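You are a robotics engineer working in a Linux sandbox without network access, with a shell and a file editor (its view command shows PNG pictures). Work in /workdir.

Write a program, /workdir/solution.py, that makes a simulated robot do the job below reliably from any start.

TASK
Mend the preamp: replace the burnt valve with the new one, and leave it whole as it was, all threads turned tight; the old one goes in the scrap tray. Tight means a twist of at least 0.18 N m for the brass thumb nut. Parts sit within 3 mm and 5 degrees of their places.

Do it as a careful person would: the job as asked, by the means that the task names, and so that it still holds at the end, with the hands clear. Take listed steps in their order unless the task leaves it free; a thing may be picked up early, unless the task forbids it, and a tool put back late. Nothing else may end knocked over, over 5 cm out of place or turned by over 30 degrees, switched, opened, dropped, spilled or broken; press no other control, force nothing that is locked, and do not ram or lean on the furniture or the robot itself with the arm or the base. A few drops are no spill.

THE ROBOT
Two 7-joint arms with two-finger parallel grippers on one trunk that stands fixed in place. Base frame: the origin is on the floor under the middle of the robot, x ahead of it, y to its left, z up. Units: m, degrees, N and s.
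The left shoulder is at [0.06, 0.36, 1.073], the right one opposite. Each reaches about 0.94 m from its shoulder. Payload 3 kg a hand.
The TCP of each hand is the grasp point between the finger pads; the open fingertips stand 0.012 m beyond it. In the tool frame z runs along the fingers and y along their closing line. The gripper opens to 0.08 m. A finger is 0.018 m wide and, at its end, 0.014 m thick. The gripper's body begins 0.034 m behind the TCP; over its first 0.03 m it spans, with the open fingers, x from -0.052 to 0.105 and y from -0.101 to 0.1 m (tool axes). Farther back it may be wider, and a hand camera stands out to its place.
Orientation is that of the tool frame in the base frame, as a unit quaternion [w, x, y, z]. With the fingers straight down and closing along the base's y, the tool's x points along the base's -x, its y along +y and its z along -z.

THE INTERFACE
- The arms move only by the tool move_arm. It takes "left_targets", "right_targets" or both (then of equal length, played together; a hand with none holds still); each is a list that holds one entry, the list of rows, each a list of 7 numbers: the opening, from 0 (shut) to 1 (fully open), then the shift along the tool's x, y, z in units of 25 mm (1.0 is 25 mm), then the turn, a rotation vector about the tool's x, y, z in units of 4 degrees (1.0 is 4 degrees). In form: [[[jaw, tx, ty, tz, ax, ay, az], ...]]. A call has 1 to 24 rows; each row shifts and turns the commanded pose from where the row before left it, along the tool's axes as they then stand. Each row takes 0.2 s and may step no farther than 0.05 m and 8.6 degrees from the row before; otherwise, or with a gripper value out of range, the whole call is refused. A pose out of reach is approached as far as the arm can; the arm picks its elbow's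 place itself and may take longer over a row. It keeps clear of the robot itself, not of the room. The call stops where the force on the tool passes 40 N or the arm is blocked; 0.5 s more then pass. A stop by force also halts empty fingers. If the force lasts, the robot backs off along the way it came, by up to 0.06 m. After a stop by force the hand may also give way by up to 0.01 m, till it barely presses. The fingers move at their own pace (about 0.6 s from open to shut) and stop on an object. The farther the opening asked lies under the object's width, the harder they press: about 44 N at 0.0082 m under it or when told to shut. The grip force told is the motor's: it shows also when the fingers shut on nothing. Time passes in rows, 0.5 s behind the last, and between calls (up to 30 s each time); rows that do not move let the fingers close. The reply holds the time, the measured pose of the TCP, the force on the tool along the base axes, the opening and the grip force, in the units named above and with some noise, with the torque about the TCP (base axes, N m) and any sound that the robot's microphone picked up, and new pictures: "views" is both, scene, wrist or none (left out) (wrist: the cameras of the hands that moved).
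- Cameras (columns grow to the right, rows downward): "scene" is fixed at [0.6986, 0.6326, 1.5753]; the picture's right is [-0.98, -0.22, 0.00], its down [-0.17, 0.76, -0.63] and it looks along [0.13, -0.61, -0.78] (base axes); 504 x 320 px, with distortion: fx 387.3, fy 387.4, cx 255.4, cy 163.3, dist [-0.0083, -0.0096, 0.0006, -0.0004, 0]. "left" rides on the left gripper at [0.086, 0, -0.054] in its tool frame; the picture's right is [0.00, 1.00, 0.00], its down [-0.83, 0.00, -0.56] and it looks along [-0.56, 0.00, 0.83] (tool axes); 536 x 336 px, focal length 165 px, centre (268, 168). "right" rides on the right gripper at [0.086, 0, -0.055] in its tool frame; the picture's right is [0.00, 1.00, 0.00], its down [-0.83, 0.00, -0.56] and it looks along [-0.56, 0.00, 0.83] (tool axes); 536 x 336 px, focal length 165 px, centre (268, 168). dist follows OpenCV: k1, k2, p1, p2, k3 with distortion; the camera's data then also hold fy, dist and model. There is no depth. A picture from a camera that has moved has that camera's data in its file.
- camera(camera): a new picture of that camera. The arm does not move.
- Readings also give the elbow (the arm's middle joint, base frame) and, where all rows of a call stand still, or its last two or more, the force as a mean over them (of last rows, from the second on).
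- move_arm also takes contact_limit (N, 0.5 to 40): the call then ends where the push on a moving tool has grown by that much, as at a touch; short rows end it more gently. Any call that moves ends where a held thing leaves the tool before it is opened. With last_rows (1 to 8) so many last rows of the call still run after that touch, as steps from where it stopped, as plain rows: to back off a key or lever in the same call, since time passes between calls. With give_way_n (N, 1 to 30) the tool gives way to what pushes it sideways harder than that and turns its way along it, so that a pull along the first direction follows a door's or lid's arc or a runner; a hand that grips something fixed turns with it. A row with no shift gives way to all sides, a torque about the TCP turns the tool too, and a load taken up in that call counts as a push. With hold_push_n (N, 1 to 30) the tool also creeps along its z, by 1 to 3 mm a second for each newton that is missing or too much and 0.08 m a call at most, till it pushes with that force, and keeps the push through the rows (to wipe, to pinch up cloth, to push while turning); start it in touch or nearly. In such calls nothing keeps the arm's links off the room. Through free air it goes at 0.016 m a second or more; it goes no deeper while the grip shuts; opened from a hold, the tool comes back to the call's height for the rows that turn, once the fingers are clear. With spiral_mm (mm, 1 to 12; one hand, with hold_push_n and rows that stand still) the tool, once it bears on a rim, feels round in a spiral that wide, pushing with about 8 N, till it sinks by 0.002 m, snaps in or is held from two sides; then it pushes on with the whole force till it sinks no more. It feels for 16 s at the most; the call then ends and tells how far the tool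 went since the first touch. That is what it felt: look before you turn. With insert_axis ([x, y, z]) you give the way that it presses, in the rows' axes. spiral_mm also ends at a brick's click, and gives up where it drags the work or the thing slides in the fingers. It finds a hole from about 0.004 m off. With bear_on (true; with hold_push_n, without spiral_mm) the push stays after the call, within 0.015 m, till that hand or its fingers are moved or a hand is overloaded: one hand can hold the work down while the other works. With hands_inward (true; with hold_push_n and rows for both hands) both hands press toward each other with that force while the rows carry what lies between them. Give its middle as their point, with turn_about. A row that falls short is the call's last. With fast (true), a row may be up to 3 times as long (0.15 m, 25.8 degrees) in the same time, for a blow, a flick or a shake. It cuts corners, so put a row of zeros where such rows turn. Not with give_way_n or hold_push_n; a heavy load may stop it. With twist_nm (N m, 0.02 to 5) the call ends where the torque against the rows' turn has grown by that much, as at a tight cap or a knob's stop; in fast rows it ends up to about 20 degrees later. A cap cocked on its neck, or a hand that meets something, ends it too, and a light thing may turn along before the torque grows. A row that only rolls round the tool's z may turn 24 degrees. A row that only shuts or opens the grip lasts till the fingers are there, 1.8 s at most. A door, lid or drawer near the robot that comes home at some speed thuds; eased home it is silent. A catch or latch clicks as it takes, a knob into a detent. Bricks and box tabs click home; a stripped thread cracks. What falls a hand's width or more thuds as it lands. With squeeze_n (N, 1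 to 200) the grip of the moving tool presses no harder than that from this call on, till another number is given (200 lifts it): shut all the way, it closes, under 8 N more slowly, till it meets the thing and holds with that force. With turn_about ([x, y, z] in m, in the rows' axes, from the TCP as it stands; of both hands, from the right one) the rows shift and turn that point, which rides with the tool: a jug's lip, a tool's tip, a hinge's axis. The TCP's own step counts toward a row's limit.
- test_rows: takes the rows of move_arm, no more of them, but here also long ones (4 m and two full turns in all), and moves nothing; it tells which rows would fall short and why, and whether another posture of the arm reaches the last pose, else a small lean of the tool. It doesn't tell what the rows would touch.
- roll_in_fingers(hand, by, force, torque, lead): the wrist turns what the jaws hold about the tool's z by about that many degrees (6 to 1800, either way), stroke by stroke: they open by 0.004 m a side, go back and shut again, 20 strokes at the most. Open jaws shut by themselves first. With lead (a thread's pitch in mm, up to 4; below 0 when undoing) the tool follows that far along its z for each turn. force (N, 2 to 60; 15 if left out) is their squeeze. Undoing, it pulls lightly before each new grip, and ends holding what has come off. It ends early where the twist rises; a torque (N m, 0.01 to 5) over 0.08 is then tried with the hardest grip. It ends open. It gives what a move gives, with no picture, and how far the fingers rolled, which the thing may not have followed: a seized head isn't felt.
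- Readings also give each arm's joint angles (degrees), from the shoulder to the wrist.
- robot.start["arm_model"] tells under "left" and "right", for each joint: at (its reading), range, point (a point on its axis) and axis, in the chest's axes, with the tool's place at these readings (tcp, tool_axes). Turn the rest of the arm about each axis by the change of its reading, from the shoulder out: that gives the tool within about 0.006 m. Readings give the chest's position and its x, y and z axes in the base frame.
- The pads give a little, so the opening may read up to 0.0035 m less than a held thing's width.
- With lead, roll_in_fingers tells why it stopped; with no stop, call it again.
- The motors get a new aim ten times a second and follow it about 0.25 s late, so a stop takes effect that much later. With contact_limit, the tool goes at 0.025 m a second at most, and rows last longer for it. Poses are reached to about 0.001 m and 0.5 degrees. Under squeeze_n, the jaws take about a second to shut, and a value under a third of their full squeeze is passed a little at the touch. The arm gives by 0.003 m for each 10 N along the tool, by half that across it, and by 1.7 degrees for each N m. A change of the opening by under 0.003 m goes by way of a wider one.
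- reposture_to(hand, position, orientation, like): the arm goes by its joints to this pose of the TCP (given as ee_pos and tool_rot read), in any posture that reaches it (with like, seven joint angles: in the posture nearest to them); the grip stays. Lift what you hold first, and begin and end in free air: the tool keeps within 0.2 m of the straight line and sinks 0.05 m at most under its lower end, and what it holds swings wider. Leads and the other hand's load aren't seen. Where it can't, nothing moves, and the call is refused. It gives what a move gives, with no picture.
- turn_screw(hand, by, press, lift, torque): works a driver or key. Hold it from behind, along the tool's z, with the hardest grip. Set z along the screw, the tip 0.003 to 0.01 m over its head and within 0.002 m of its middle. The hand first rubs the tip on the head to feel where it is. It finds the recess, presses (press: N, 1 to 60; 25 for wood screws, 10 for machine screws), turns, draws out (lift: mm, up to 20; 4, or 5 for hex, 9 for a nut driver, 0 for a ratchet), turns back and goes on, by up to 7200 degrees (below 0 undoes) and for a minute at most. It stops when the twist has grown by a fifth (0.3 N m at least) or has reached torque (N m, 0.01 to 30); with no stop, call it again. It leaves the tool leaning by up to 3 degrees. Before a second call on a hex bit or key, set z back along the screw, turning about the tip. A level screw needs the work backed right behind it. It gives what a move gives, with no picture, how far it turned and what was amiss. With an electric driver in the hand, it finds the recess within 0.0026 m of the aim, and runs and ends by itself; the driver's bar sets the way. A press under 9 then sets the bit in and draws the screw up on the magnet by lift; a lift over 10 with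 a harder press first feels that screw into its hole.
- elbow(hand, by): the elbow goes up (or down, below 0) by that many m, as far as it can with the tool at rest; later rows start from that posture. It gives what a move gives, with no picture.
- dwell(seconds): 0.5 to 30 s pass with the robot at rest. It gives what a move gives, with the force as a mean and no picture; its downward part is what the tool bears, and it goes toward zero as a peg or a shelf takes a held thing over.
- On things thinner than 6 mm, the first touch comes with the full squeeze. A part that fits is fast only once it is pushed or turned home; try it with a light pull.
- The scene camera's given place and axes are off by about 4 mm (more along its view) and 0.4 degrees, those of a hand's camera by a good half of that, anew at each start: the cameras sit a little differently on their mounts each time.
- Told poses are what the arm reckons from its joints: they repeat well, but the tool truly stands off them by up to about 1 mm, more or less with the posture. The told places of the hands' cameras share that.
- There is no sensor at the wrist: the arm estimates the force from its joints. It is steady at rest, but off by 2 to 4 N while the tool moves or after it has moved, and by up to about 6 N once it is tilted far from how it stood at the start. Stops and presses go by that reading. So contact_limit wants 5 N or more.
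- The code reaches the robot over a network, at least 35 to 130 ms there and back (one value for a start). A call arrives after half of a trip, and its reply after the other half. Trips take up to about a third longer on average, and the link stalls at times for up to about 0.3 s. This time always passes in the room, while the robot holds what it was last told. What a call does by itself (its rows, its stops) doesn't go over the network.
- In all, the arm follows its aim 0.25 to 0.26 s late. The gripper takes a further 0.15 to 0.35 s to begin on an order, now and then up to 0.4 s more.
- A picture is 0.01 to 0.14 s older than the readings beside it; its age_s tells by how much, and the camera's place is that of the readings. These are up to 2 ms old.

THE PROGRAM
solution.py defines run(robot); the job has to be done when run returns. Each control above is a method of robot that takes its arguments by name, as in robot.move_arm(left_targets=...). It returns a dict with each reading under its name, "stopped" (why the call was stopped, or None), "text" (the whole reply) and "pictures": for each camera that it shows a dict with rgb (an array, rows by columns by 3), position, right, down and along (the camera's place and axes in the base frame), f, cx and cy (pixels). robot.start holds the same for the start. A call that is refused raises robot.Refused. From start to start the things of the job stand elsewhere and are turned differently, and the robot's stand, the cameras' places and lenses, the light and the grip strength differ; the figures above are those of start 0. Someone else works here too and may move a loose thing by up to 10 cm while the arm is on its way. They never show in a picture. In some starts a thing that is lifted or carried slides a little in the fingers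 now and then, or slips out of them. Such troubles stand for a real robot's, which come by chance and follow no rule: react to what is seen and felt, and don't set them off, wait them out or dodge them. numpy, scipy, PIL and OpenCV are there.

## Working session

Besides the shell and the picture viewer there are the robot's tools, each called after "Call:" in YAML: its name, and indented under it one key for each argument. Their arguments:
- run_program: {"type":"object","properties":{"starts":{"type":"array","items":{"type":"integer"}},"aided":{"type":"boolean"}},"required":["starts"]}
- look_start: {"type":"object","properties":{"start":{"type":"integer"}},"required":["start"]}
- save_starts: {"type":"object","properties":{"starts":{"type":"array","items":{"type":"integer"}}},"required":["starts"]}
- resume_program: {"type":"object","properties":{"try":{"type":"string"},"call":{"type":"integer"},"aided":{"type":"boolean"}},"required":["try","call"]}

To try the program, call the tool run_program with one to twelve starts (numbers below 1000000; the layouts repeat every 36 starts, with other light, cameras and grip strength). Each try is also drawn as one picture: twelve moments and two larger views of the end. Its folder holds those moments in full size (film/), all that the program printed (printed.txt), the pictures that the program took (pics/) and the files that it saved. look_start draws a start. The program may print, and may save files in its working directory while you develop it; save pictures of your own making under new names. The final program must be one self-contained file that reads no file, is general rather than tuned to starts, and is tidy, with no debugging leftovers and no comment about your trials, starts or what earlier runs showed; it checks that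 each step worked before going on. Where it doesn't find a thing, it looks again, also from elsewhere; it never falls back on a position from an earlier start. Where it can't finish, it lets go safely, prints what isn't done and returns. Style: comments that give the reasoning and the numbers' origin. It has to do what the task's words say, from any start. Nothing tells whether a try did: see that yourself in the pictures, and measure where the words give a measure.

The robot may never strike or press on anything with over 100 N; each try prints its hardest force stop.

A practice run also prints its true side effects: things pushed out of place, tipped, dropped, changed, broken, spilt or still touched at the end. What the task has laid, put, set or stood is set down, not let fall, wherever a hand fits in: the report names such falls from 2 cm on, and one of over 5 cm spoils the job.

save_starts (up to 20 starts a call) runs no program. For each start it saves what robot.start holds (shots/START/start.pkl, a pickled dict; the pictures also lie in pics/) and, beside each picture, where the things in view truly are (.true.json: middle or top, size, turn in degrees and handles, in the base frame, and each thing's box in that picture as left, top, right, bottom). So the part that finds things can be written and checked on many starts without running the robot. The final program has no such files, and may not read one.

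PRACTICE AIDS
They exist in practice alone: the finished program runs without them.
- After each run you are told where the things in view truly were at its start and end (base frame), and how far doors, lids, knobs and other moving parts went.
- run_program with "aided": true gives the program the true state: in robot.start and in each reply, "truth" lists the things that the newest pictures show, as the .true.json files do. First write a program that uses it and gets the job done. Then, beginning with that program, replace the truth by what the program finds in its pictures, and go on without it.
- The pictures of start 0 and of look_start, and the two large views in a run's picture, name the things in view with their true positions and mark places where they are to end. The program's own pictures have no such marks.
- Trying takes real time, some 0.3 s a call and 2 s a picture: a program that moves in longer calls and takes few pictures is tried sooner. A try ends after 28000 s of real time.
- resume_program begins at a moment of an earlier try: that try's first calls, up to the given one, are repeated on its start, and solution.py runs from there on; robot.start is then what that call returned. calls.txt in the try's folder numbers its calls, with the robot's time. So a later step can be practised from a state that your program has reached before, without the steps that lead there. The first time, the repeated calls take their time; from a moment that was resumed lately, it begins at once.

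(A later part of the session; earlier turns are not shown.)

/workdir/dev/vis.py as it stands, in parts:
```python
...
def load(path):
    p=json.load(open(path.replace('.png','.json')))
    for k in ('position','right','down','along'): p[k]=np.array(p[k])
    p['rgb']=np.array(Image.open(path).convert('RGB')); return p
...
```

Call:
run_program:
  starts: [81,82]

```text
start 81: the program ran to its end; ended at 561 s after 265 calls; force stops 0; side effects: none; picture: runs/032_start81/film.png
truly, at the start (base frame, m): preamp middle [0.805, 0.113, 0.777], turned -91.0 degrees; valve cage middle [0.771, 0.133, 0.811], turned -91.0 degrees; new valve middle [0.807, 0.337, 0.75], turned -94.0 degrees; valve shield can middle [0.771, 0.133, 0.807], turned -91.0 degrees; brass thumb nut middle [0.772, 0.199, 0.787], turned -91.0 degrees; brass thumb nut middle [0.77, 0.067, 0.787], turned -91.0 degrees; scrap tray top [0.801, -0.117, 0.724], turned -68.0 degrees; preamp gain knob middle [0.723, 0.121, 0.747], turned to 47.0 degrees (shut 0.0, open 300.0); spare valve tray middle [0.807, 0.337, 0.729], turned -94.0 degrees; preamp level knob middle [0.722, 0.031, 0.747], turned to 83.0 degrees (shut 0.0, open 300.0); preamp bass knob middle [0.722, 0.076, 0.747], turned to 65.0 degrees (shut 0.0, open 300.0); scrap tray middle [0.801, -0.117, 0.734], turned -68.0 degrees
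truly, at the end (base frame, m): preamp middle [0.804, 0.113, 0.777], turned -91.0 degrees; valve cage middle [0.619, 0.15, 0.755], turned -90.0 degrees; new valve middle [0.771, 0.134, 0.803], turned -91.0 degrees; valve shield can middle [0.735, 0.507, 0.749], turned -83.0 degrees; brass thumb nut middle [0.621, 0.3, 0.728], turned 23.0 degrees; brass thumb nut middle [0.62, 0.0, 0.728], turned -156.0 degrees; burnt valve middle [0.802, -0.114, 0.749], turned -76.0 degrees; scrap tray top [0.801, -0.117, 0.724], turned -68.0 degrees; spare valve tray middle [0.807, 0.337, 0.729], turned -94.0 degrees; preamp gain knob middle [0.722, 0.122, 0.747], turned to 47.0 degrees (shut 0.0, open 300.0); preamp bass knob middle [0.722, 0.077, 0.747], turned to 65.0 degrees (shut 0.0, open 300.0)
truly, parts that move: preamp gain knob turns from 0 (shut) to 300 (open) degrees: 47 at the start, 47 to 47 on the way, 47 at the end; preamp level knob turns from 0 (shut) to 300 (open) degrees: 83 at the start, 83 to 83 on the way, 83 at the end; preamp bass knob turns from 0 (shut) to 300 (open) degrees: 65 at the start, 65 to 65 on the way, 65 at the end
Setback in "fit the shield can": there is no room for the left hand.
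Setback in "fit the shield can": there is no room for the left hand.
Setback in "fit the shield can": there is no room for the left hand.
Setback in "fit the shield can": there is no room for the left hand.
Setback in "fit the shield can": there is no room for the left hand.
Not done: fit the shield can; fit the cage; screw on the left nut; screw on the right nut.

start 82: the program ran to its end; ended at 1064 s after 488 calls; force stops 0; side effects: none; picture: runs/032_start82/film.png
truly, at the start (base frame, m): preamp middle [0.792, 0.102, 0.777], turned -99.0 degrees; valve cage middle [0.761, 0.127, 0.811], turned -99.0 degrees; new valve middle [0.793, 0.324, 0.75], turned -72.0 degrees; valve shield can middle [0.761, 0.127, 0.807], turned -99.0 degrees; brass thumb nut middle [0.772, 0.192, 0.787], turned -99.0 degrees; brass thumb nut middle [0.751, 0.062, 0.787], turned -99.0 degrees; scrap tray top [0.8, -0.17, 0.724], turned -94.0 degrees; spare valve tray middle [0.793, 0.324, 0.729], turned -72.0 degrees; preamp gain knob middle [0.712, 0.122, 0.747], turned to 47.0 degrees (shut 0.0, open 300.0); preamp bass knob middle [0.704, 0.078, 0.747], turned to 65.0 degrees (shut 0.0, open 300.0); preamp level knob middle [0.697, 0.034, 0.747], turned to 83.0 degrees (shut 0.0, open 300.0)
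truly, at the end (base frame, m): preamp middle [0.769, 0.108, 0.777], turned -94.0 degrees; valve cage middle [0.737, 0.131, 0.811], turned -94.0 degrees; valve shield can middle [0.736, 0.131, 0.807], turned -94.0 degrees; brass thumb nut middle [0.741, 0.197, 0.787], turned -88.0 degrees; brass thumb nut middle [0.731, 0.065, 0.787], turned -86.0 degrees; burnt valve middle [0.801, -0.168, 0.749], turned -90.0 degrees; scrap tray top [0.8, -0.17, 0.724], turned -94.0 degrees; spare valve tray middle [0.793, 0.324, 0.729], turned -72.0 degrees; preamp gain knob middle [0.687, 0.122, 0.747], turned to 47.0 degrees (shut 0.0, open 300.0); preamp bass knob middle [0.684, 0.077, 0.747], turned to 65.0 degrees (shut 0.0, open 300.0)
truly, parts that move: preamp gain knob turns from 0 (shut) to 300 (open) degrees: 47 at the start, 47 to 47 on the way, 47 at the end; preamp bass knob turns from 0 (shut) to 300 (open) degrees: 65 at the start, 65 to 65 on the way, 65 at the end; preamp level knob turns from 0 (shut) to 300 (open) degrees: 83 at the start, 83 to 83 on the way, 83 at the end
The preamp is mended.
```

```bash
cd /workdir; ls runs/032_start81/pics/*.png | tail -12 | tr '\n' ' '; tail -32 runs/032_start81/calls.txt | tr '\n' ';'; python - <<'E'
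import glob,json,numpy as np
from PIL import Image
P=sorted(glob.glob('/workdir/runs/032_start81/pics/*left.png'))[-4:]
ims=[np.array(Image.open(p).convert('RGB'))[::-1,::-1] for p in P]
for p in P: print(p,json.load(open(p.replace('.png','.json')))['position'])
Image.fromarray(np.vstack([np.hstack(ims[:2]),np.hstack(ims[2:])])).save('/workdir/m0.png')
# preamp drift in 82: camera positions over the socket
for p in sorted(glob.glob('/workdir/runs/032_start82/pics/*left.png')): 
    j=json.load(open(p.replace('.png','.json'))); print(p[-12:-9],np.round(j['position'],3),end=' ')
E
```

```text
runs/032_start81/pics/180_left.png runs/032_start81/pics/187_left.png runs/032_start81/pics/207_left.png runs/032_start81/pics/216_left.png runs/032_start81/pics/229_left.png runs/032_start81/pics/239_right.png runs/032_start81/pics/254_right.png runs/032_start81/pics/256_right.png runs/032_start81/pics/270_left.png runs/032_start81/pics/288_left.png runs/032_start81/pics/300_left.png runs/032_start81/pics/303_left.png 234 524.1 s move_arm;235 524.9 s move_arm;236 526.6 s move_arm;237 528.6 s move_arm;238 529.4 s move_arm;239 530.5 s move_arm;240 531.3 s move_arm;241 532.1 s move_arm;242 533.0 s move_arm;243 533.8 s move_arm;244 534.6 s move_arm;245 535.5 s move_arm;246 536.3 s move_arm;247 537.9 s move_arm;248 538.7 s move_arm;249 538.8 s camera;250 540.2 s move_arm;251 541.1 s move_arm;252 542.1 s move_arm;253 542.9 s move_arm;254 545.1 s move_arm;255 548.4 s move_arm;256 549.6 s move_arm;257 550.8 s move_arm;258 554.2 s move_arm;259 555.2 s move_arm;260 555.3 s camera;261 556.9 s move_arm;262 558.3 s move_arm;263 558.4 s camera;264 560.3 s move_arm;265 561.3 s move_arm;/workdir/runs/032_start81/pics/270_left.png [0.7245, 0.3597, 0.8794]
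/workdir/runs/032_start81/pics/288_left.png [0.6853, 0.1333, 0.9047]
/workdir/runs/032_start81/pics/300_left.png [0.5841, 0.449, 0.8733]
/workdir/runs/032_start81/pics/303_left.png [0.5238, 0.4004, 0.9643]
000 [0.466 0.358 1.086] 004 [0.593 0.131 1.054] 008 [0.672 0.142 0.931] 009 [0.672 0.142 0.93 ] 011 [0.703 0.061 0.994] 014 [0.672 0.142 0.994] 016 [0.771 0.212 0.994] 019 [0.836 0.158 0.995] 023 [0.673 0.141 0.93 ] 087 [0.534 0.301 0.822] 095 [0.676 0.141 0.931] 097 [0.664 0.137 0.932] 158 [0.534 0.001 0.824] 165 [0.664 0.136 0.931] 178 [0.533 0.15  0.849] 185 [0.659 0.142 0.905] 204 [0.584 0.45  0.833] 213 [0.658 0.142 0.906] 229 [ 0.534 -0.099  0.835] 267 [0.726 0.268 0.878] 283 [0.658 0.142 0.905] 295 [0.585 0.45  0.873] 317 [0.66  0.141 0.925] 325 [0.534 0.151 0.884] 340 [0.658 0.141 0.948] 350 [0.535 0.302 0.859] 371 [0.659 0.141 0.931] 388 [0.658 0.142 0.931] 447 [0.534 0.    0.864] 466 [0.658 0.142 0.932] 468 [0.652 0.137 0.932] 486 [0.652 0.136 0.931] 
```

View /workdir/m0.png

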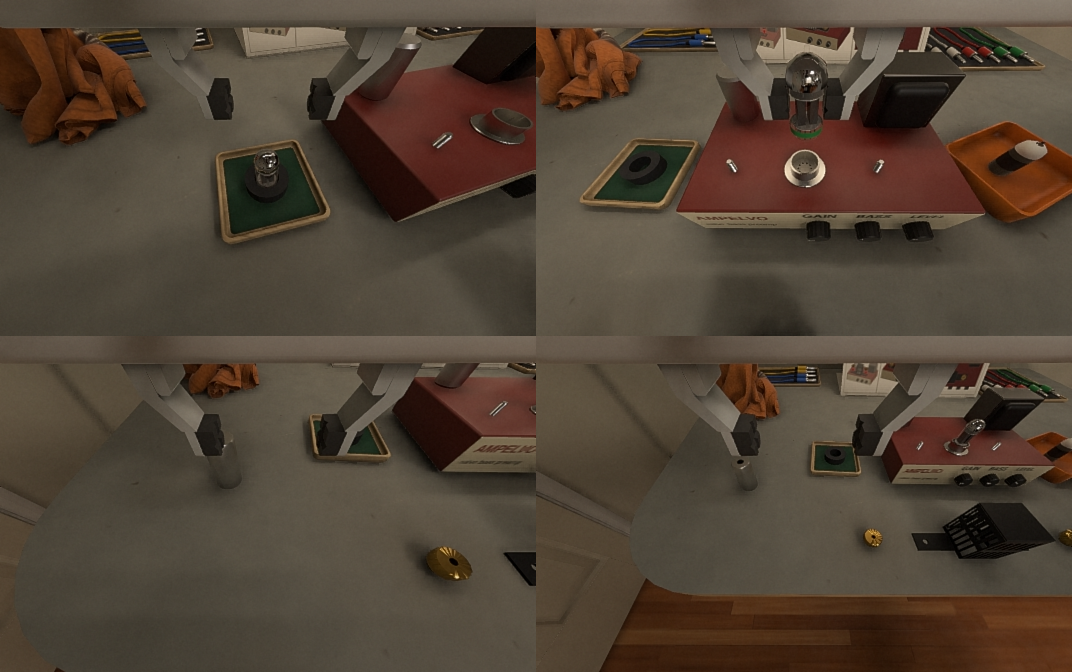

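```bash
cd /workdir; ls; ls dev src; wc -l src/*.py; cat src/a_base.py src/b_view.py
```

```text
dev
m0.png
m1.png
m2.png
pics
runs
shots
solution.py
src
src_v1
src_v2
start0
tr.py
v.png
v2.png
dev:
cal1.py
cal2.py
cal3.py
cal4.py
cal5.py
crop.py
e1.py
e10.py
e11.py
e12.py
e13.py
e14.py
e15.py
e16.py
e17.py
e18.py
e2.py
e3.py
e4.py
e5.py
e6.py
e7.py
e8.py
e9.py
fake.py
g2.py
g3.py
g4.py
geo.py
k1.py
k2.py
k3.py
k4.py
kin.py
lg.sh
lib.py
lib2.py
mk.sh
mont.py
pp.sh
r1.py
r2.py
r3.py
r4.py
r5.py
r6.py
r7.py
r8.py
sh1.py
slides.py
sum.py
vis.py
vt.py
w_log.py
w_truth.py
w_vis.py
x1.py
x2.py
x3.py
x4.py
x5.py
x6.py
x7.py

src:
a_base.py
b_view.py
c_arm.py
d_things.py
e_job.py
f_run.py
   66 src/a_base.py
  183 src/b_view.py
  128 src/c_arm.py
  117 src/d_things.py
  458 src/e_job.py
    4 src/f_run.py
  956 total
"""Mends a valve preamp: takes off nuts, cage and shield can, swaps the valve and builds it all up again.

The left hand does the work on the preamp; the right one only takes the burnt valve to the scrap tray. Each thing is
found by its outline in a hand camera's picture just before it is needed, and each step is checked by the fingers'
opening, by touch or by sound. Lengths are in m, angles in degrees and points in the base frame unless said otherwise.
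"""
import cv2
import numpy as np
from scipy.ndimage import map_coordinates
from scipy.optimize import least_squares
from scipy.spatial.transform import Rotation

UP = np.array([0.0, 0.0, 1.0])
TABLE = 0.72  # Height of the table top, measured by touch.
DECK = 0.776  # Height of the preamp's top, likewise.
STUD = 0.066  # Each of the two studs stands this far to the side of the valve's socket.
FLAT = 45  # A thumb nut has eight flats.
THREAD = 48  # Six turns, counted in flats, take a nut from the top of its stud down to the cage's flange.
HIGHEST_YAW = 110  # Over the preamp, the left wrist's last joint reaches its limit just beyond this.
IN_RING = (0, 0, 0.005)  # The new valve's foot in the frame of its tray.


def spin(yaw):
    """Rotation about the vertical by yaw degrees."""
    c, s = np.cos(np.radians(yaw)), np.sin(np.radians(yaw))
    return np.array([[c, -s, 0.0], [s, c, 0.0], [0.0, 0.0, 1.0]])


def wrap(angle, period=360.0):
    return (angle + period / 2) % period - period / 2


def bearing(vector):
    return np.degrees(np.arctan2(vector[..., 1], vector[..., 0]))


def at_height(point, z):
    return np.array([point[0], point[1], z])


def apart(a, b):
    """Distance between two points as seen from above."""
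    return float(np.hypot(a[0] - b[0], a[1] - b[1]))


def table_grid(step):
    """Points on the table, from its front edge to the leaflet and the tools at its back."""
    x, y = np.meshgrid(np.arange(0.56, 0.95, step), np.arange(-0.48, 0.68, step))
    return np.stack([x.ravel(), y.ravel(), np.full(x.size, TABLE)], 1)


class Place:
    """Where a thing stands: the middle of its foot and its yaw. Its own x points to its back, its y to its left."""

    def __init__(self, point, yaw=0.0):
        self.point, self.yaw = np.array(point, float), float(yaw)

    def to_base(self, local):
        return np.asarray(local, float) @ spin(self.yaw).T + self.point

    def to_local(self, points):
        return (np.asarray(points, float) - self.point) @ spin(self.yaw)

    def nudged(self, change):
        """This place shifted along x and y (mm) and turned (degrees)."""
        return Place(self.point + [change[0] / 1000, change[1] / 1000, 0], self.yaw + change[2])


# ---------------------------------------------------------------- Seeing ----

RED, ORANGE, BRASS, GREEN, DARK, ODD = range(6)


class View:
    """A hand camera's picture as colour maps, with its geometry. The fingers begin at last_row."""

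    def __init__(self, picture, last_row, mount_error):
        self.picture, self.last_row = picture, last_row
        self.correct(mount_error)
        rgb = cv2.GaussianBlur(picture['rgb'].astype(np.float32), (0, 0), 0.6)
        grey = self.table_colour(rgb)
        red, green, blue = np.moveaxis(rgb / grey, -1, 0)
        warm, yellow = red - green, green - blue
        around = cv2.medianBlur(np.ascontiguousarray(picture['rgb'], np.uint8), 61)
        # Each map is about 0 on the table and 1 or more on what it is named for; ODD is unlike its surroundings.
        self.maps = np.stack([np.maximum(warm - np.maximum(yellow, 0), 0) / 0.3,
                              np.maximum(np.minimum(warm, 2 * yellow), 0) / 0.5,
                              np.maximum(yellow, 0) / 0.25,
                              np.maximum(-warm, 0) / 0.12,
                              (1 - (red + green + blue) / 3) / 0.5,
                              np.abs((rgb - around) / grey).max(-1) / 0.3])

    def table_colour(self, rgb):
        """The commonest tint on the table's plane. The table is grey, so this takes out exposure and colour cast."""
        points = table_grid(0.005)
        pixels = self.project(points[self.sees(points)]).round().astype(int)
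        found = rgb[pixels[:, 1], pixels[:, 0]] + 1
        tints = np.diff(np.log(found))
        plain = np.ones(len(found), bool)
        for tolerance in (0.2, 0.1, 0.06):
            off = np.abs(tints - np.median(tints[plain], 0)).max(1)
            plain = off <= max(tolerance, off.min())
        return np.median(found[plain], 0)

    def correct(self, mount_error):
        """Shifts (m) and turns (radians) the camera along its own axes from where it is said to be."""
        given = np.array([self.picture[axis] for axis in ('right', 'down', 'along')], float)
        self.origin = np.array(self.picture['position'], float) + mount_error[:3] @ given
        self.axes = Rotation.from_rotvec(mount_error[3:]).as_matrix() @ given

    def project(self, points):
        ahead = (points - self.origin) @ self.axes.T
        centre = np.array([self.picture['cx'], self.picture['cy']]) - 0.5
        return centre + self.picture['f'] * ahead[..., :2] / np.maximum(ahead[..., 2:], 1e-3)

    def sees(self, points):
        pixel, width = self.project(points), self.picture['rgb'].shape[1]
        return (pixel.min(-1) > 2) & (pixel[..., 0] < width - 3) & (pixel[..., 1] < self.last_row)

    def read(self, colours, pixels):
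        where = np.broadcast_arrays(colours, pixels[..., 1], pixels[..., 0])
        return map_coordinates(self.maps, where, order=1, mode='nearest')


def rim(colour, points, rising, wall=0.0):
    """An edge of a thing: points in its own frame, and the way in which a colour map rises across it.

    Seen from the side on which the colour is low, the colour ends lower by wall, at the foot of the face there.
    """
    one = np.ones((len(points), 1))
    return np.hstack([colour * one, points, np.gradient(points, axis=0), np.multiply(rising, one), wall * one])


def line(colour, start, end, rising, wall=0.0, count=10):
    return rim(colour, np.linspace(start, end, count + 2)[1:-1], rising, wall)


def arc(colour, radius, z, rising, wall=0.0, span=(-180, 180), count=24):
    """Part of a level circle. The colour rises 'in', 'out' or 'down'."""
    angles = np.radians(np.linspace(*span, 2 * count + 1)[1::2])
    out = np.stack([np.cos(angles), np.sin(angles), 0 * angles], 1)
    return rim(colour, radius * out + z * UP, {'in': -out, 'out': out, 'down': -UP}[rising], wall)


def rectangle(colour, front, back, right, left, z, walls=(0.0,) * 4, count=12):
    sides = [((front, right, z), (front, left, z), (1, 0, 0)), ((back, right, z), (back, left, z), (-1, 0, 0)),
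             ((front, right, z), (back, right, z), (0, 1, 0)), ((front, left, z), (back, left, z), (0, -1, 0))]
    return np.vstack([line(colour, *side, wall, count) for side, wall in zip(sides, walls)])


class Outline:
    """How a thing is known in a picture: by its rims, of which the share `sure` must show.

    It is sought on a grid of `step` at the given yaws. A round thing has none: its x points away from the camera.
    `slack` is how far its rims may be off, where that is more than a pixel.
    """

    def __init__(self, rims, step, sure, yaws=None, slack=0.0):
        self.step, self.sure, self.yaws, self.slack = step, sure, yaws, slack
        colours, self.points, self.along, self.rising, self.walls = np.split(np.vstack(rims), [1, 4, 7, 10], axis=1)
        self.colours = colours.ravel()

    def seen_from(self, eye):
        """The rims' points for a camera at eye (in the thing's frame)."""
        outside = ((eye[..., None, :] - self.points) * self.rising).sum(-1, keepdims=True) < 0
        return self.points - outside * self.walls * UP

    def scan(self, view, grid):
        """A rough search: the four places on the grid where the colours change most as the rims say."""
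        options = [bearing(grid - view.origin)] if self.yaws is None else [np.full(len(grid), y) for y in self.yaws]
        scores = []
        for yaws in options:
            turn = Rotation.from_rotvec(np.radians(yaws)[:, None] * UP).as_matrix()
            points = self.seen_from(np.einsum('gi,gij->gj', view.origin - grid, turn))[:, 1::3]
            high, low = (grid[:, None] + (points + side * self.step * self.rising[1::3]) @ turn.transpose(0, 2, 1)
                         for side in (0.7, -0.7))
            rise = view.read(self.colours[1::3], view.project(high)) - view.read(self.colours[1::3], view.project(low))
            scores.append((np.clip(rise, -0.7, 0.7) * view.sees(low)).mean(1))
        best, score = np.argmax(scores, 0), np.max(scores, 0)
        places = []
        for _ in range(4):
            i = score.argmax()
            places.append(Place(grid[i], options[best[i]][i]))
            score[np.linalg.norm(grid - grid[i], axis=1) < 0.015] = -1
        return places

    def trace(self, view, place, span):
        """Seeks the steepest rise within span pixels of each rim point, across its rim.

        Gives a row for each edge found (the rim's point, the edge's pixel, its normal) and the count of points in view.
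        """
        local = self.seen_from(place.to_local(view.origin))
        pixel, along, across = (view.project(place.to_base(local + shift))
                                for shift in (0, 0.1 * self.along, 0.001 * self.rising))
        normal = (along - pixel)[:, ::-1] * [1, -1]
        normal *= (np.sign((normal * (across - pixel)).sum(1)) / (np.linalg.norm(normal, axis=1) + 1e-9))[:, None]
        offsets = np.arange(-span - 1.5, span + 1.6, 0.25)
        profile = view.read(self.colours[:, None], pixel[:, None] + offsets[:, None] * normal[:, None])
        # An edge is placed by its slope over 1.5 px and judged by its rise over 3 px, the width of the lens's blur.
        slope, rise = profile[:, 9:-3] - profile[:, 3:-9], profile[:, 12:] - profile[:, :-12]
        peak, seen = slope.argmax(1), view.sees(place.to_base(local))
        good = seen & (rise[np.arange(len(peak)), peak] > 0.3) & (peak > 0) & (peak < slope.shape[1] - 1)
        return np.hstack([local, pixel + offsets[6 + peak][:, None] * normal, normal])[good], seen.sum()

    def fit(self, view, guess):
        """Moves a guessed place onto the picture's edges. Gives the share of the rims that then show, and the place."""
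        turns = self.yaws is not None
        place = guess if turns else Place(guess.point, bearing(guess.point - view.origin))
        pixels = max(1.0, self.slack * view.picture['f'] / np.linalg.norm(guess.point - view.origin))
        for span in (5, 3, 2):
            edges, in_view = self.trace(view, place, span * pixels)
            if len(edges) < 10:
                return 0.0, place
            change = least_squares(lambda c: np.append(misses(view, place.nudged(c * [1, 1, turns]), edges), 0.02 * c),
                                   np.zeros(3), loss='cauchy', f_scale=0.7 * pixels).x
            place = place.nudged(change)
        hits = (np.abs(misses(view, place, edges)) < 1.2 * pixels).sum()
        # A thing that is mostly out of the picture must not pass on the little that is left of it.
        return hits / max(in_view, 0.6 * len(self.points)), place


def misses(view, place, edges):
    """Distances in pixels between the rim points of a thing at this place and the edges traced for them."""
    return ((view.project(place.to_base(edges[:, :3])) - edges[:, 3:5]) * edges[:, 5:]).sum(1)


def calibrate(views, outline, place):
    """Finds how the camera truly sits on the hand: only then do its views of one thing from all sides agree.

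    Gives the mount's error and the median miss in pixels that is left.
    """
    usual = np.array([0.002] * 3 + [np.radians(0.25)] * 3)  # The stated error of a hand camera's mount.

    def apply(guess):
        for view in views:
            view.correct(guess[:6] * usual)
        return place.nudged(guess[6:])

    def errors(guess, edges):
        moved = apply(guess)
        return np.concatenate([misses(view, moved, seen) for view, seen in zip(views, edges)] + [0.5 * guess[:6]])

    best = np.zeros(9)
    for span in (6, 3, 2):
        found = apply(best)
        edges = [outline.trace(view, found, span)[0] for view in views]
        result = least_squares(errors, best, args=(edges,), loss='cauchy', f_scale=0.5)
        best = result.x
    return best[:6] * usual, np.median(np.abs(result.fun))
```

```bash
cd /workdir; cat src/c_arm.py src/d_things.py
```

```text
# ---------------------------------------------------------------- The arms ----

class Setback(Exception):
    """A step did not work; it can be tried again."""


def tool_axes(yaw, lean):
    """Fingers down, the hand's camera looking along yaw; lean swings the fingertips that way too."""
    return spin(yaw) @ Rotation.from_euler('y', -lean, degrees=True).as_matrix() @ np.diag([-1.0, 1.0, -1.0])


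def plate(x0, x1, y0, y1, z):
    """A level rectangle as points, close enough together that no stud or wall slips between them unseen."""
    xs, ys = (np.linspace(a, b, int(abs(b - a) / 0.012) + 2) for a, b in ((x0, x1), (y0, y1)))
    return np.array([(x, y, z) for x in xs for y in ys])


class Arm:
    """One arm. Rows are steps from the pose last commanded, so that pose (the aim) is kept beside the measured one."""

    def __init__(self, robot, side, rest):
        self.robot, self.side, self.rest = robot, side, np.array(rest)
        self.shoulder = np.array([0.06, 0.36 if side == 'left' else -0.36, 1.073])
        self.mount_error = np.zeros(6)
        self.held, self.held_yaw, self.dropped = None, 0.0, None
        self.yaw, self.lean, self.sounds = 0.0, 0.0, []
        self.read(robot.start)
        self.jaw = min(self.gap, 0.08)
        self.adopt_measured()

    def read(self, reply):
        w, x, y, z = reply[self.side + '_tool_rot']
        self.position, self.axes = np.array(reply[self.side + '_ee_pos']), Rotation.from_quat([x, y, z, w]).as_matrix()
        self.gap, self.stopped = reply[self.side + '_finger_gap'], reply.get('stopped') or ''
        self.sounds += [sound for sound in ('pop', 'snap', 'crash') if sound in str(reply.get('heard'))]

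    def adopt_measured(self):
        self.aim, self.aim_axes = self.position.copy(), self.axes
        self.yaw += wrap(bearing(self.axes[:, 1]) - 90 - self.yaw)

    def reaches(self, point, yaw):
        """The wrist lies 0.21 m behind the TCP and, by the arm's model, gets 0.8 m from the shoulder."""
        return np.linalg.norm(point - 0.21 * tool_axes(yaw, self.lean)[:, 2] - self.shoulder) < 0.803

    def underside(self, jaw):
        """Points on the underside of the hand and of its load, from the TCP, with the hand at yaw 0."""
        hand = [plate(-0.02, 0.02, -0.103, 0.103, -0.034),  # The bar on which the fingers run.
                plate(-0.052, -0.029, -0.021, 0.021, -0.045),  # The housing behind it.
                plate(0.064, 0.106, -0.021, 0.021, -0.038)]  # The camera.
        for side in (1, -1):
            hand += [plate(-0.009, 0.009, side * jaw / 2, side * (jaw / 2 + 0.015), 0.012),
                     plate(-0.011, 0.011, side * jaw / 2, side * (jaw / 2 + 0.027), -0.007)]
        points = [np.vstack(hand) @ tool_axes(0, self.lean).T]
        if self.held:
            # Counted 5 mm short, so that the pose in which it stands on its foot is a free one.
            points += [plate(*block[:4], 0.005 - self.held.grip) @ spin(self.held_yaw).T for block in self.held.blocks]
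        return np.vstack(points)

    def row_to(self, jaw, point, yaw):
        """The row that takes the aim to this pose. A tilt too large for one row is left for the next ones."""
        turn = np.degrees(Rotation.from_matrix(self.aim_axes.T @ tool_axes(yaw, self.lean)).as_rotvec())
        if np.hypot(*turn[:2]) > 1e-6:
            turn *= min(1.0, 8.5 / np.linalg.norm(turn))
        shift = self.aim_axes.T @ (point - self.aim)
        self.aim_axes = self.aim_axes @ Rotation.from_rotvec(np.radians(turn)).as_matrix()
        self.jaw, self.aim, self.yaw = jaw, np.array(point), yaw
        return np.round([jaw / 0.08, *shift / 0.025, *turn / 4], 9).tolist()

    def play(self, way, **options):
        """Goes through (jaw, point, yaw) waypoints, a row each. Tells whether a stop ended that early."""
        for first in range(0, len(way), 24):
            start, rows = self.aim, [self.row_to(*waypoint) for waypoint in way[first:first + 24]]
            try:
                self.read(self.robot.move_arm(**{self.side + '_targets': [rows]}, **options))
            except self.robot.Refused as refusal:
                self.adopt_measured()
                raise Setback(f'a move was refused: {refusal}')
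            fell_short = np.linalg.norm(self.position - self.aim) > 0.008 or \
                Rotation.from_matrix(self.axes.T @ self.aim_axes).magnitude() > np.radians(3)
            # After a touch the robot keeps its aim on the line of the rows; after other stops it takes the true pose.
            if "on the row's line" in self.stopped:
                course = self.aim - start
                self.aim = start + course * ((self.position - start) @ course) / (course @ course + 1e-12)
            elif self.stopped or fell_short or 'hold_push_n' in options:
                self.adopt_measured()
            if self.held and (self.gap < self.held.width - 0.008 or 'left the tool' in self.stopped):
                self.held, self.dropped = None, self.held
                raise Setback(f'the {self.dropped.name} slipped out of the fingers')
            if self.stopped:
                return True
        return False

    def move(self, point=None, yaw=None, jaw=None, step=0.035, turn=7.0, **options):
        """A straight move, in rows of at most step m and turn degrees; what is left out stays as it is."""
        point = self.aim if point is None else np.asarray(point, float)
        yaw, jaw = self.yaw if yaw is None else yaw, self.jaw if jaw is None else jaw
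        tilt = np.degrees(Rotation.from_matrix(self.aim_axes.T @ tool_axes(self.yaw, self.lean)).magnitude())
        rows = max(np.linalg.norm(point - self.aim) / step, (abs(yaw - self.yaw) + tilt) / turn)
        shares = np.linspace(0, 1, max(1, int(np.ceil(rows - 1e-3))) + 1)[1:]
        return self.play([(jaw, self.aim + s * (point - self.aim), self.yaw + s * (yaw - self.yaw)) for s in shares],
                         **options)

    def approach(self, point):
        """Goes slowly down to a point in free air and makes good what the aim had drifted. Tells whether it touched.

        A press leaves the robot's own aim a few mm from where the hand stood, and no reading tells by how much.
        """
        touched = self.move(point, step=0.005, contact_limit=8)
        if not touched and np.linalg.norm(self.position - point) > 0.0005:
            yaw = self.yaw
            self.adopt_measured()
            touched = self.move(point, yaw, contact_limit=8)
        return touched

    def touch_down(self, lowest):
        """Sinks at 10 mm a second till it touches; 5 N is the least that the force estimate can tell."""
        return self.move(at_height(self.aim, lowest), step=0.002, contact_limit=5)

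    def press(self, force, **options):
        self.play([(self.jaw, self.aim, self.yaw)] * 2, hold_push_n=force, **options)

    def look(self):
        picture = self.robot.camera(camera=self.side)['pictures'][self.side]
        view = View(picture, picture['rgb'].shape[0], self.mount_error)
        view.last_row = view.project(self.position + self.axes @ [0.011, 0, 0.014])[1]
        return view


# ---------------------------------------------------------------- The things ----
# Sizes were measured on the things themselves, in the hand camera's pictures and by touch.

class Thing:
    """Something on the table. blocks are the (front, back, right, left, top) boxes that it fills, in its own frame.

    It looks the same again when turned by period; a round thing has none.
    """

    def __init__(self, name, blocks, outline, period=None):
        self.name, self.blocks, self.outline, self.period = name, blocks, outline, period
        self.spot = self.holder = self.seat = None

    @property
    def place(self):
        return Place(self.holder.place.to_base(self.seat), self.holder.place.yaw) if self.holder else self.spot

    def stand(self, place):
        self.spot, self.holder = place, None

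    def sit(self, holder, seat):
        self.holder, self.seat = holder, np.array(seat, float)


class Part(Thing):
    """A thing to be gripped.

    width: between the pads. grip: the TCP's height over its foot. home: its foot in the preamp's frame.
    lip: how much higher it stands if it misses its seat. push: the force that seats it.
    parking: where on the table it is least in the way of the later steps.
    """

    def __init__(self, name, blocks, outline, width, grip, home, lip, push, parking, period=None):
        super().__init__(name, blocks, outline, period)
        self.width, self.grip, self.home, self.lip, self.push = width, grip, np.array(home, float), lip, push
        self.parking = parking
        self.opening = min(width + 0.026, 0.08)
        self.engaged = 0  # For a nut: by how many flats it is screwed on.


def square(half, top, y=0.0):
    return -half, half, y - half, y + half, top


def make_preamp():
    """Its frame lies on the red deck, in the middle of the valve's socket."""
    blocks = [(-0.058, 0.108, -0.145, 0.105, 0),  # The chassis, with the knobs on its front.
              (0.044, 0.099, -0.136, -0.066, 0.058),  # The transformer.
              (0.064, 0.092, 0.058, 0.086, 0.046),  # The capacitor.
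              square(0.018, 0.012), square(0.003, 0.012, STUD), square(0.003, 0.012, -STUD)]
    # The front panel is cream; the other faces are as red as the deck.
    deck = rectangle(RED, -0.0412, 0.108, -0.145, 0.105, 0, (0, 0.05, 0.05, 0.05), 30)
    return Thing('preamp', blocks, Outline([deck], 0.008, 0.55, range(-48, 49, 6)), 360)


def make_spare_tray():
    """A square of green felt with a black ring that holds the new valve."""
    rims = [rectangle(GREEN, -0.042, 0.042, -0.042, 0.042, 0.005), arc(GREEN, 0.021, 0.005, 'out', -0.014)]
    return Thing('spare valve tray', [square(0.05, 0.012), square(0.021, 0.019)],
                 Outline(rims, 0.006, 0.45, range(-45, 45, 10)), 90)


def make_scrap_tray():
    walls = [(-0.05, -0.045, -0.065, 0.065, 0.028), (0.045, 0.05, -0.065, 0.065, 0.028),
             (-0.05, 0.05, -0.065, -0.06, 0.028), (-0.05, 0.05, 0.06, 0.065, 0.028)]
    edge = rectangle(ORANGE, -0.05, 0.05, -0.065, 0.065, 0.028, (0.025,) * 4)
    rims = [edge[(edge[:, 1] > -0.049) | (abs(edge[:, 2]) > 0.04)]]  # A white label covers the middle of its front.
    # The slack allows for the right hand's camera, which is not calibrated.
    return Thing('scrap tray', walls, Outline(rims, 0.008, 0.7, range(-90, 90, 10), slack=0.003), 180)


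def make_nut(side):
    """Its home is where its thread begins. The near rim of its head fades into shade and is left out."""
    rims = [arc(BRASS, 0.0128, 0.016, 'in', span=(-130, 130)), arc(DARK, 0.003, 0.016, 'in', count=12)]
    return Part('brass thumb nut', [square(0.013, 0.016)], Outline(rims, 0.003, 0.65), width=0.024, grip=0.018,
                home=(0, side * STUD, 0.009), lip=0.004, push=5, parking=(0.62, 0.15 + side * 0.15))


def make_cage():
    """A black box with a flange on each side."""
    rims = [rectangle(DARK, -0.027, 0.027, -0.027, 0.027, 0.07, (0.068,) * 4, 8)]
    for side in (1, -1):
        rims += [line(DARK, (x, side * 0.04, 0.002), (x, side * 0.082, 0.002), (-np.sign(x), 0, 0), 0.002)
                 for x in (-0.014, 0.014)]
        rims += [line(DARK, (-0.014, side * 0.082, 0.002), (0.014, side * 0.082, 0.002), (0, -side, 0), count=6)]
    return Part('valve cage', [square(0.027, 0.07), (-0.014, 0.014, -0.082, 0.082, 0.003)],
                Outline(rims, 0.005, 0.6, range(-90, 90, 6)), width=0.054, grip=0.044,
                home=(0, 0, 0), lip=0.013, push=6, parking=(0.62, 0.15), period=180)


def make_can():
    """Its side mirrors the table, so it is known by its bright top and the hole in that."""
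    rims = [arc(DARK, 0.0055, 0.0588, 'in'), arc(DARK, 0.015, 0.0588, 'out')]
    return Part('valve shield can', [square(0.017, 0.058)], Outline(rims, 0.003, 0.6), width=0.033, grip=0.029,
                home=(0, 0, 0.002), lip=0.011, push=8, parking=(0.67, 0.44))


def make_valve(name, rims):
    return Part(name, [square(0.011, 0.05)], Outline(rims, 0.003, 0.62), width=0.021, grip=0.029,
                home=(0, 0, 0.002), lip=0.011, push=13, parking=(0.62, -0.09))


def make_burnt_valve():
    """A white dome on a dark body."""
    rims = [arc(DARK, 0.0105, 0.0372, 'down', span=(110, 250), count=16)]
    for side in (1, -1):
        rims += [line(DARK, (0, side * 0.011, 0.012), (0, side * 0.011, 0.028), (0, -side, 0), count=8),
                 line(DARK, (0, side * 0.011, 0.034), (0, side * 0.01, 0.044), (0, side, 0), count=5)]
    return make_valve('burnt valve', rims)


def make_new_valve():
    """Clear glass: little shows but its mirrored dome and its foot."""
    return make_valve('new valve', [arc(ODD, 0.011, 0.041, 'in', span=(-130, 130)),
                                    arc(ODD, 0.0105, 0.0, 'in', span=(120, 240), count=10)])
```

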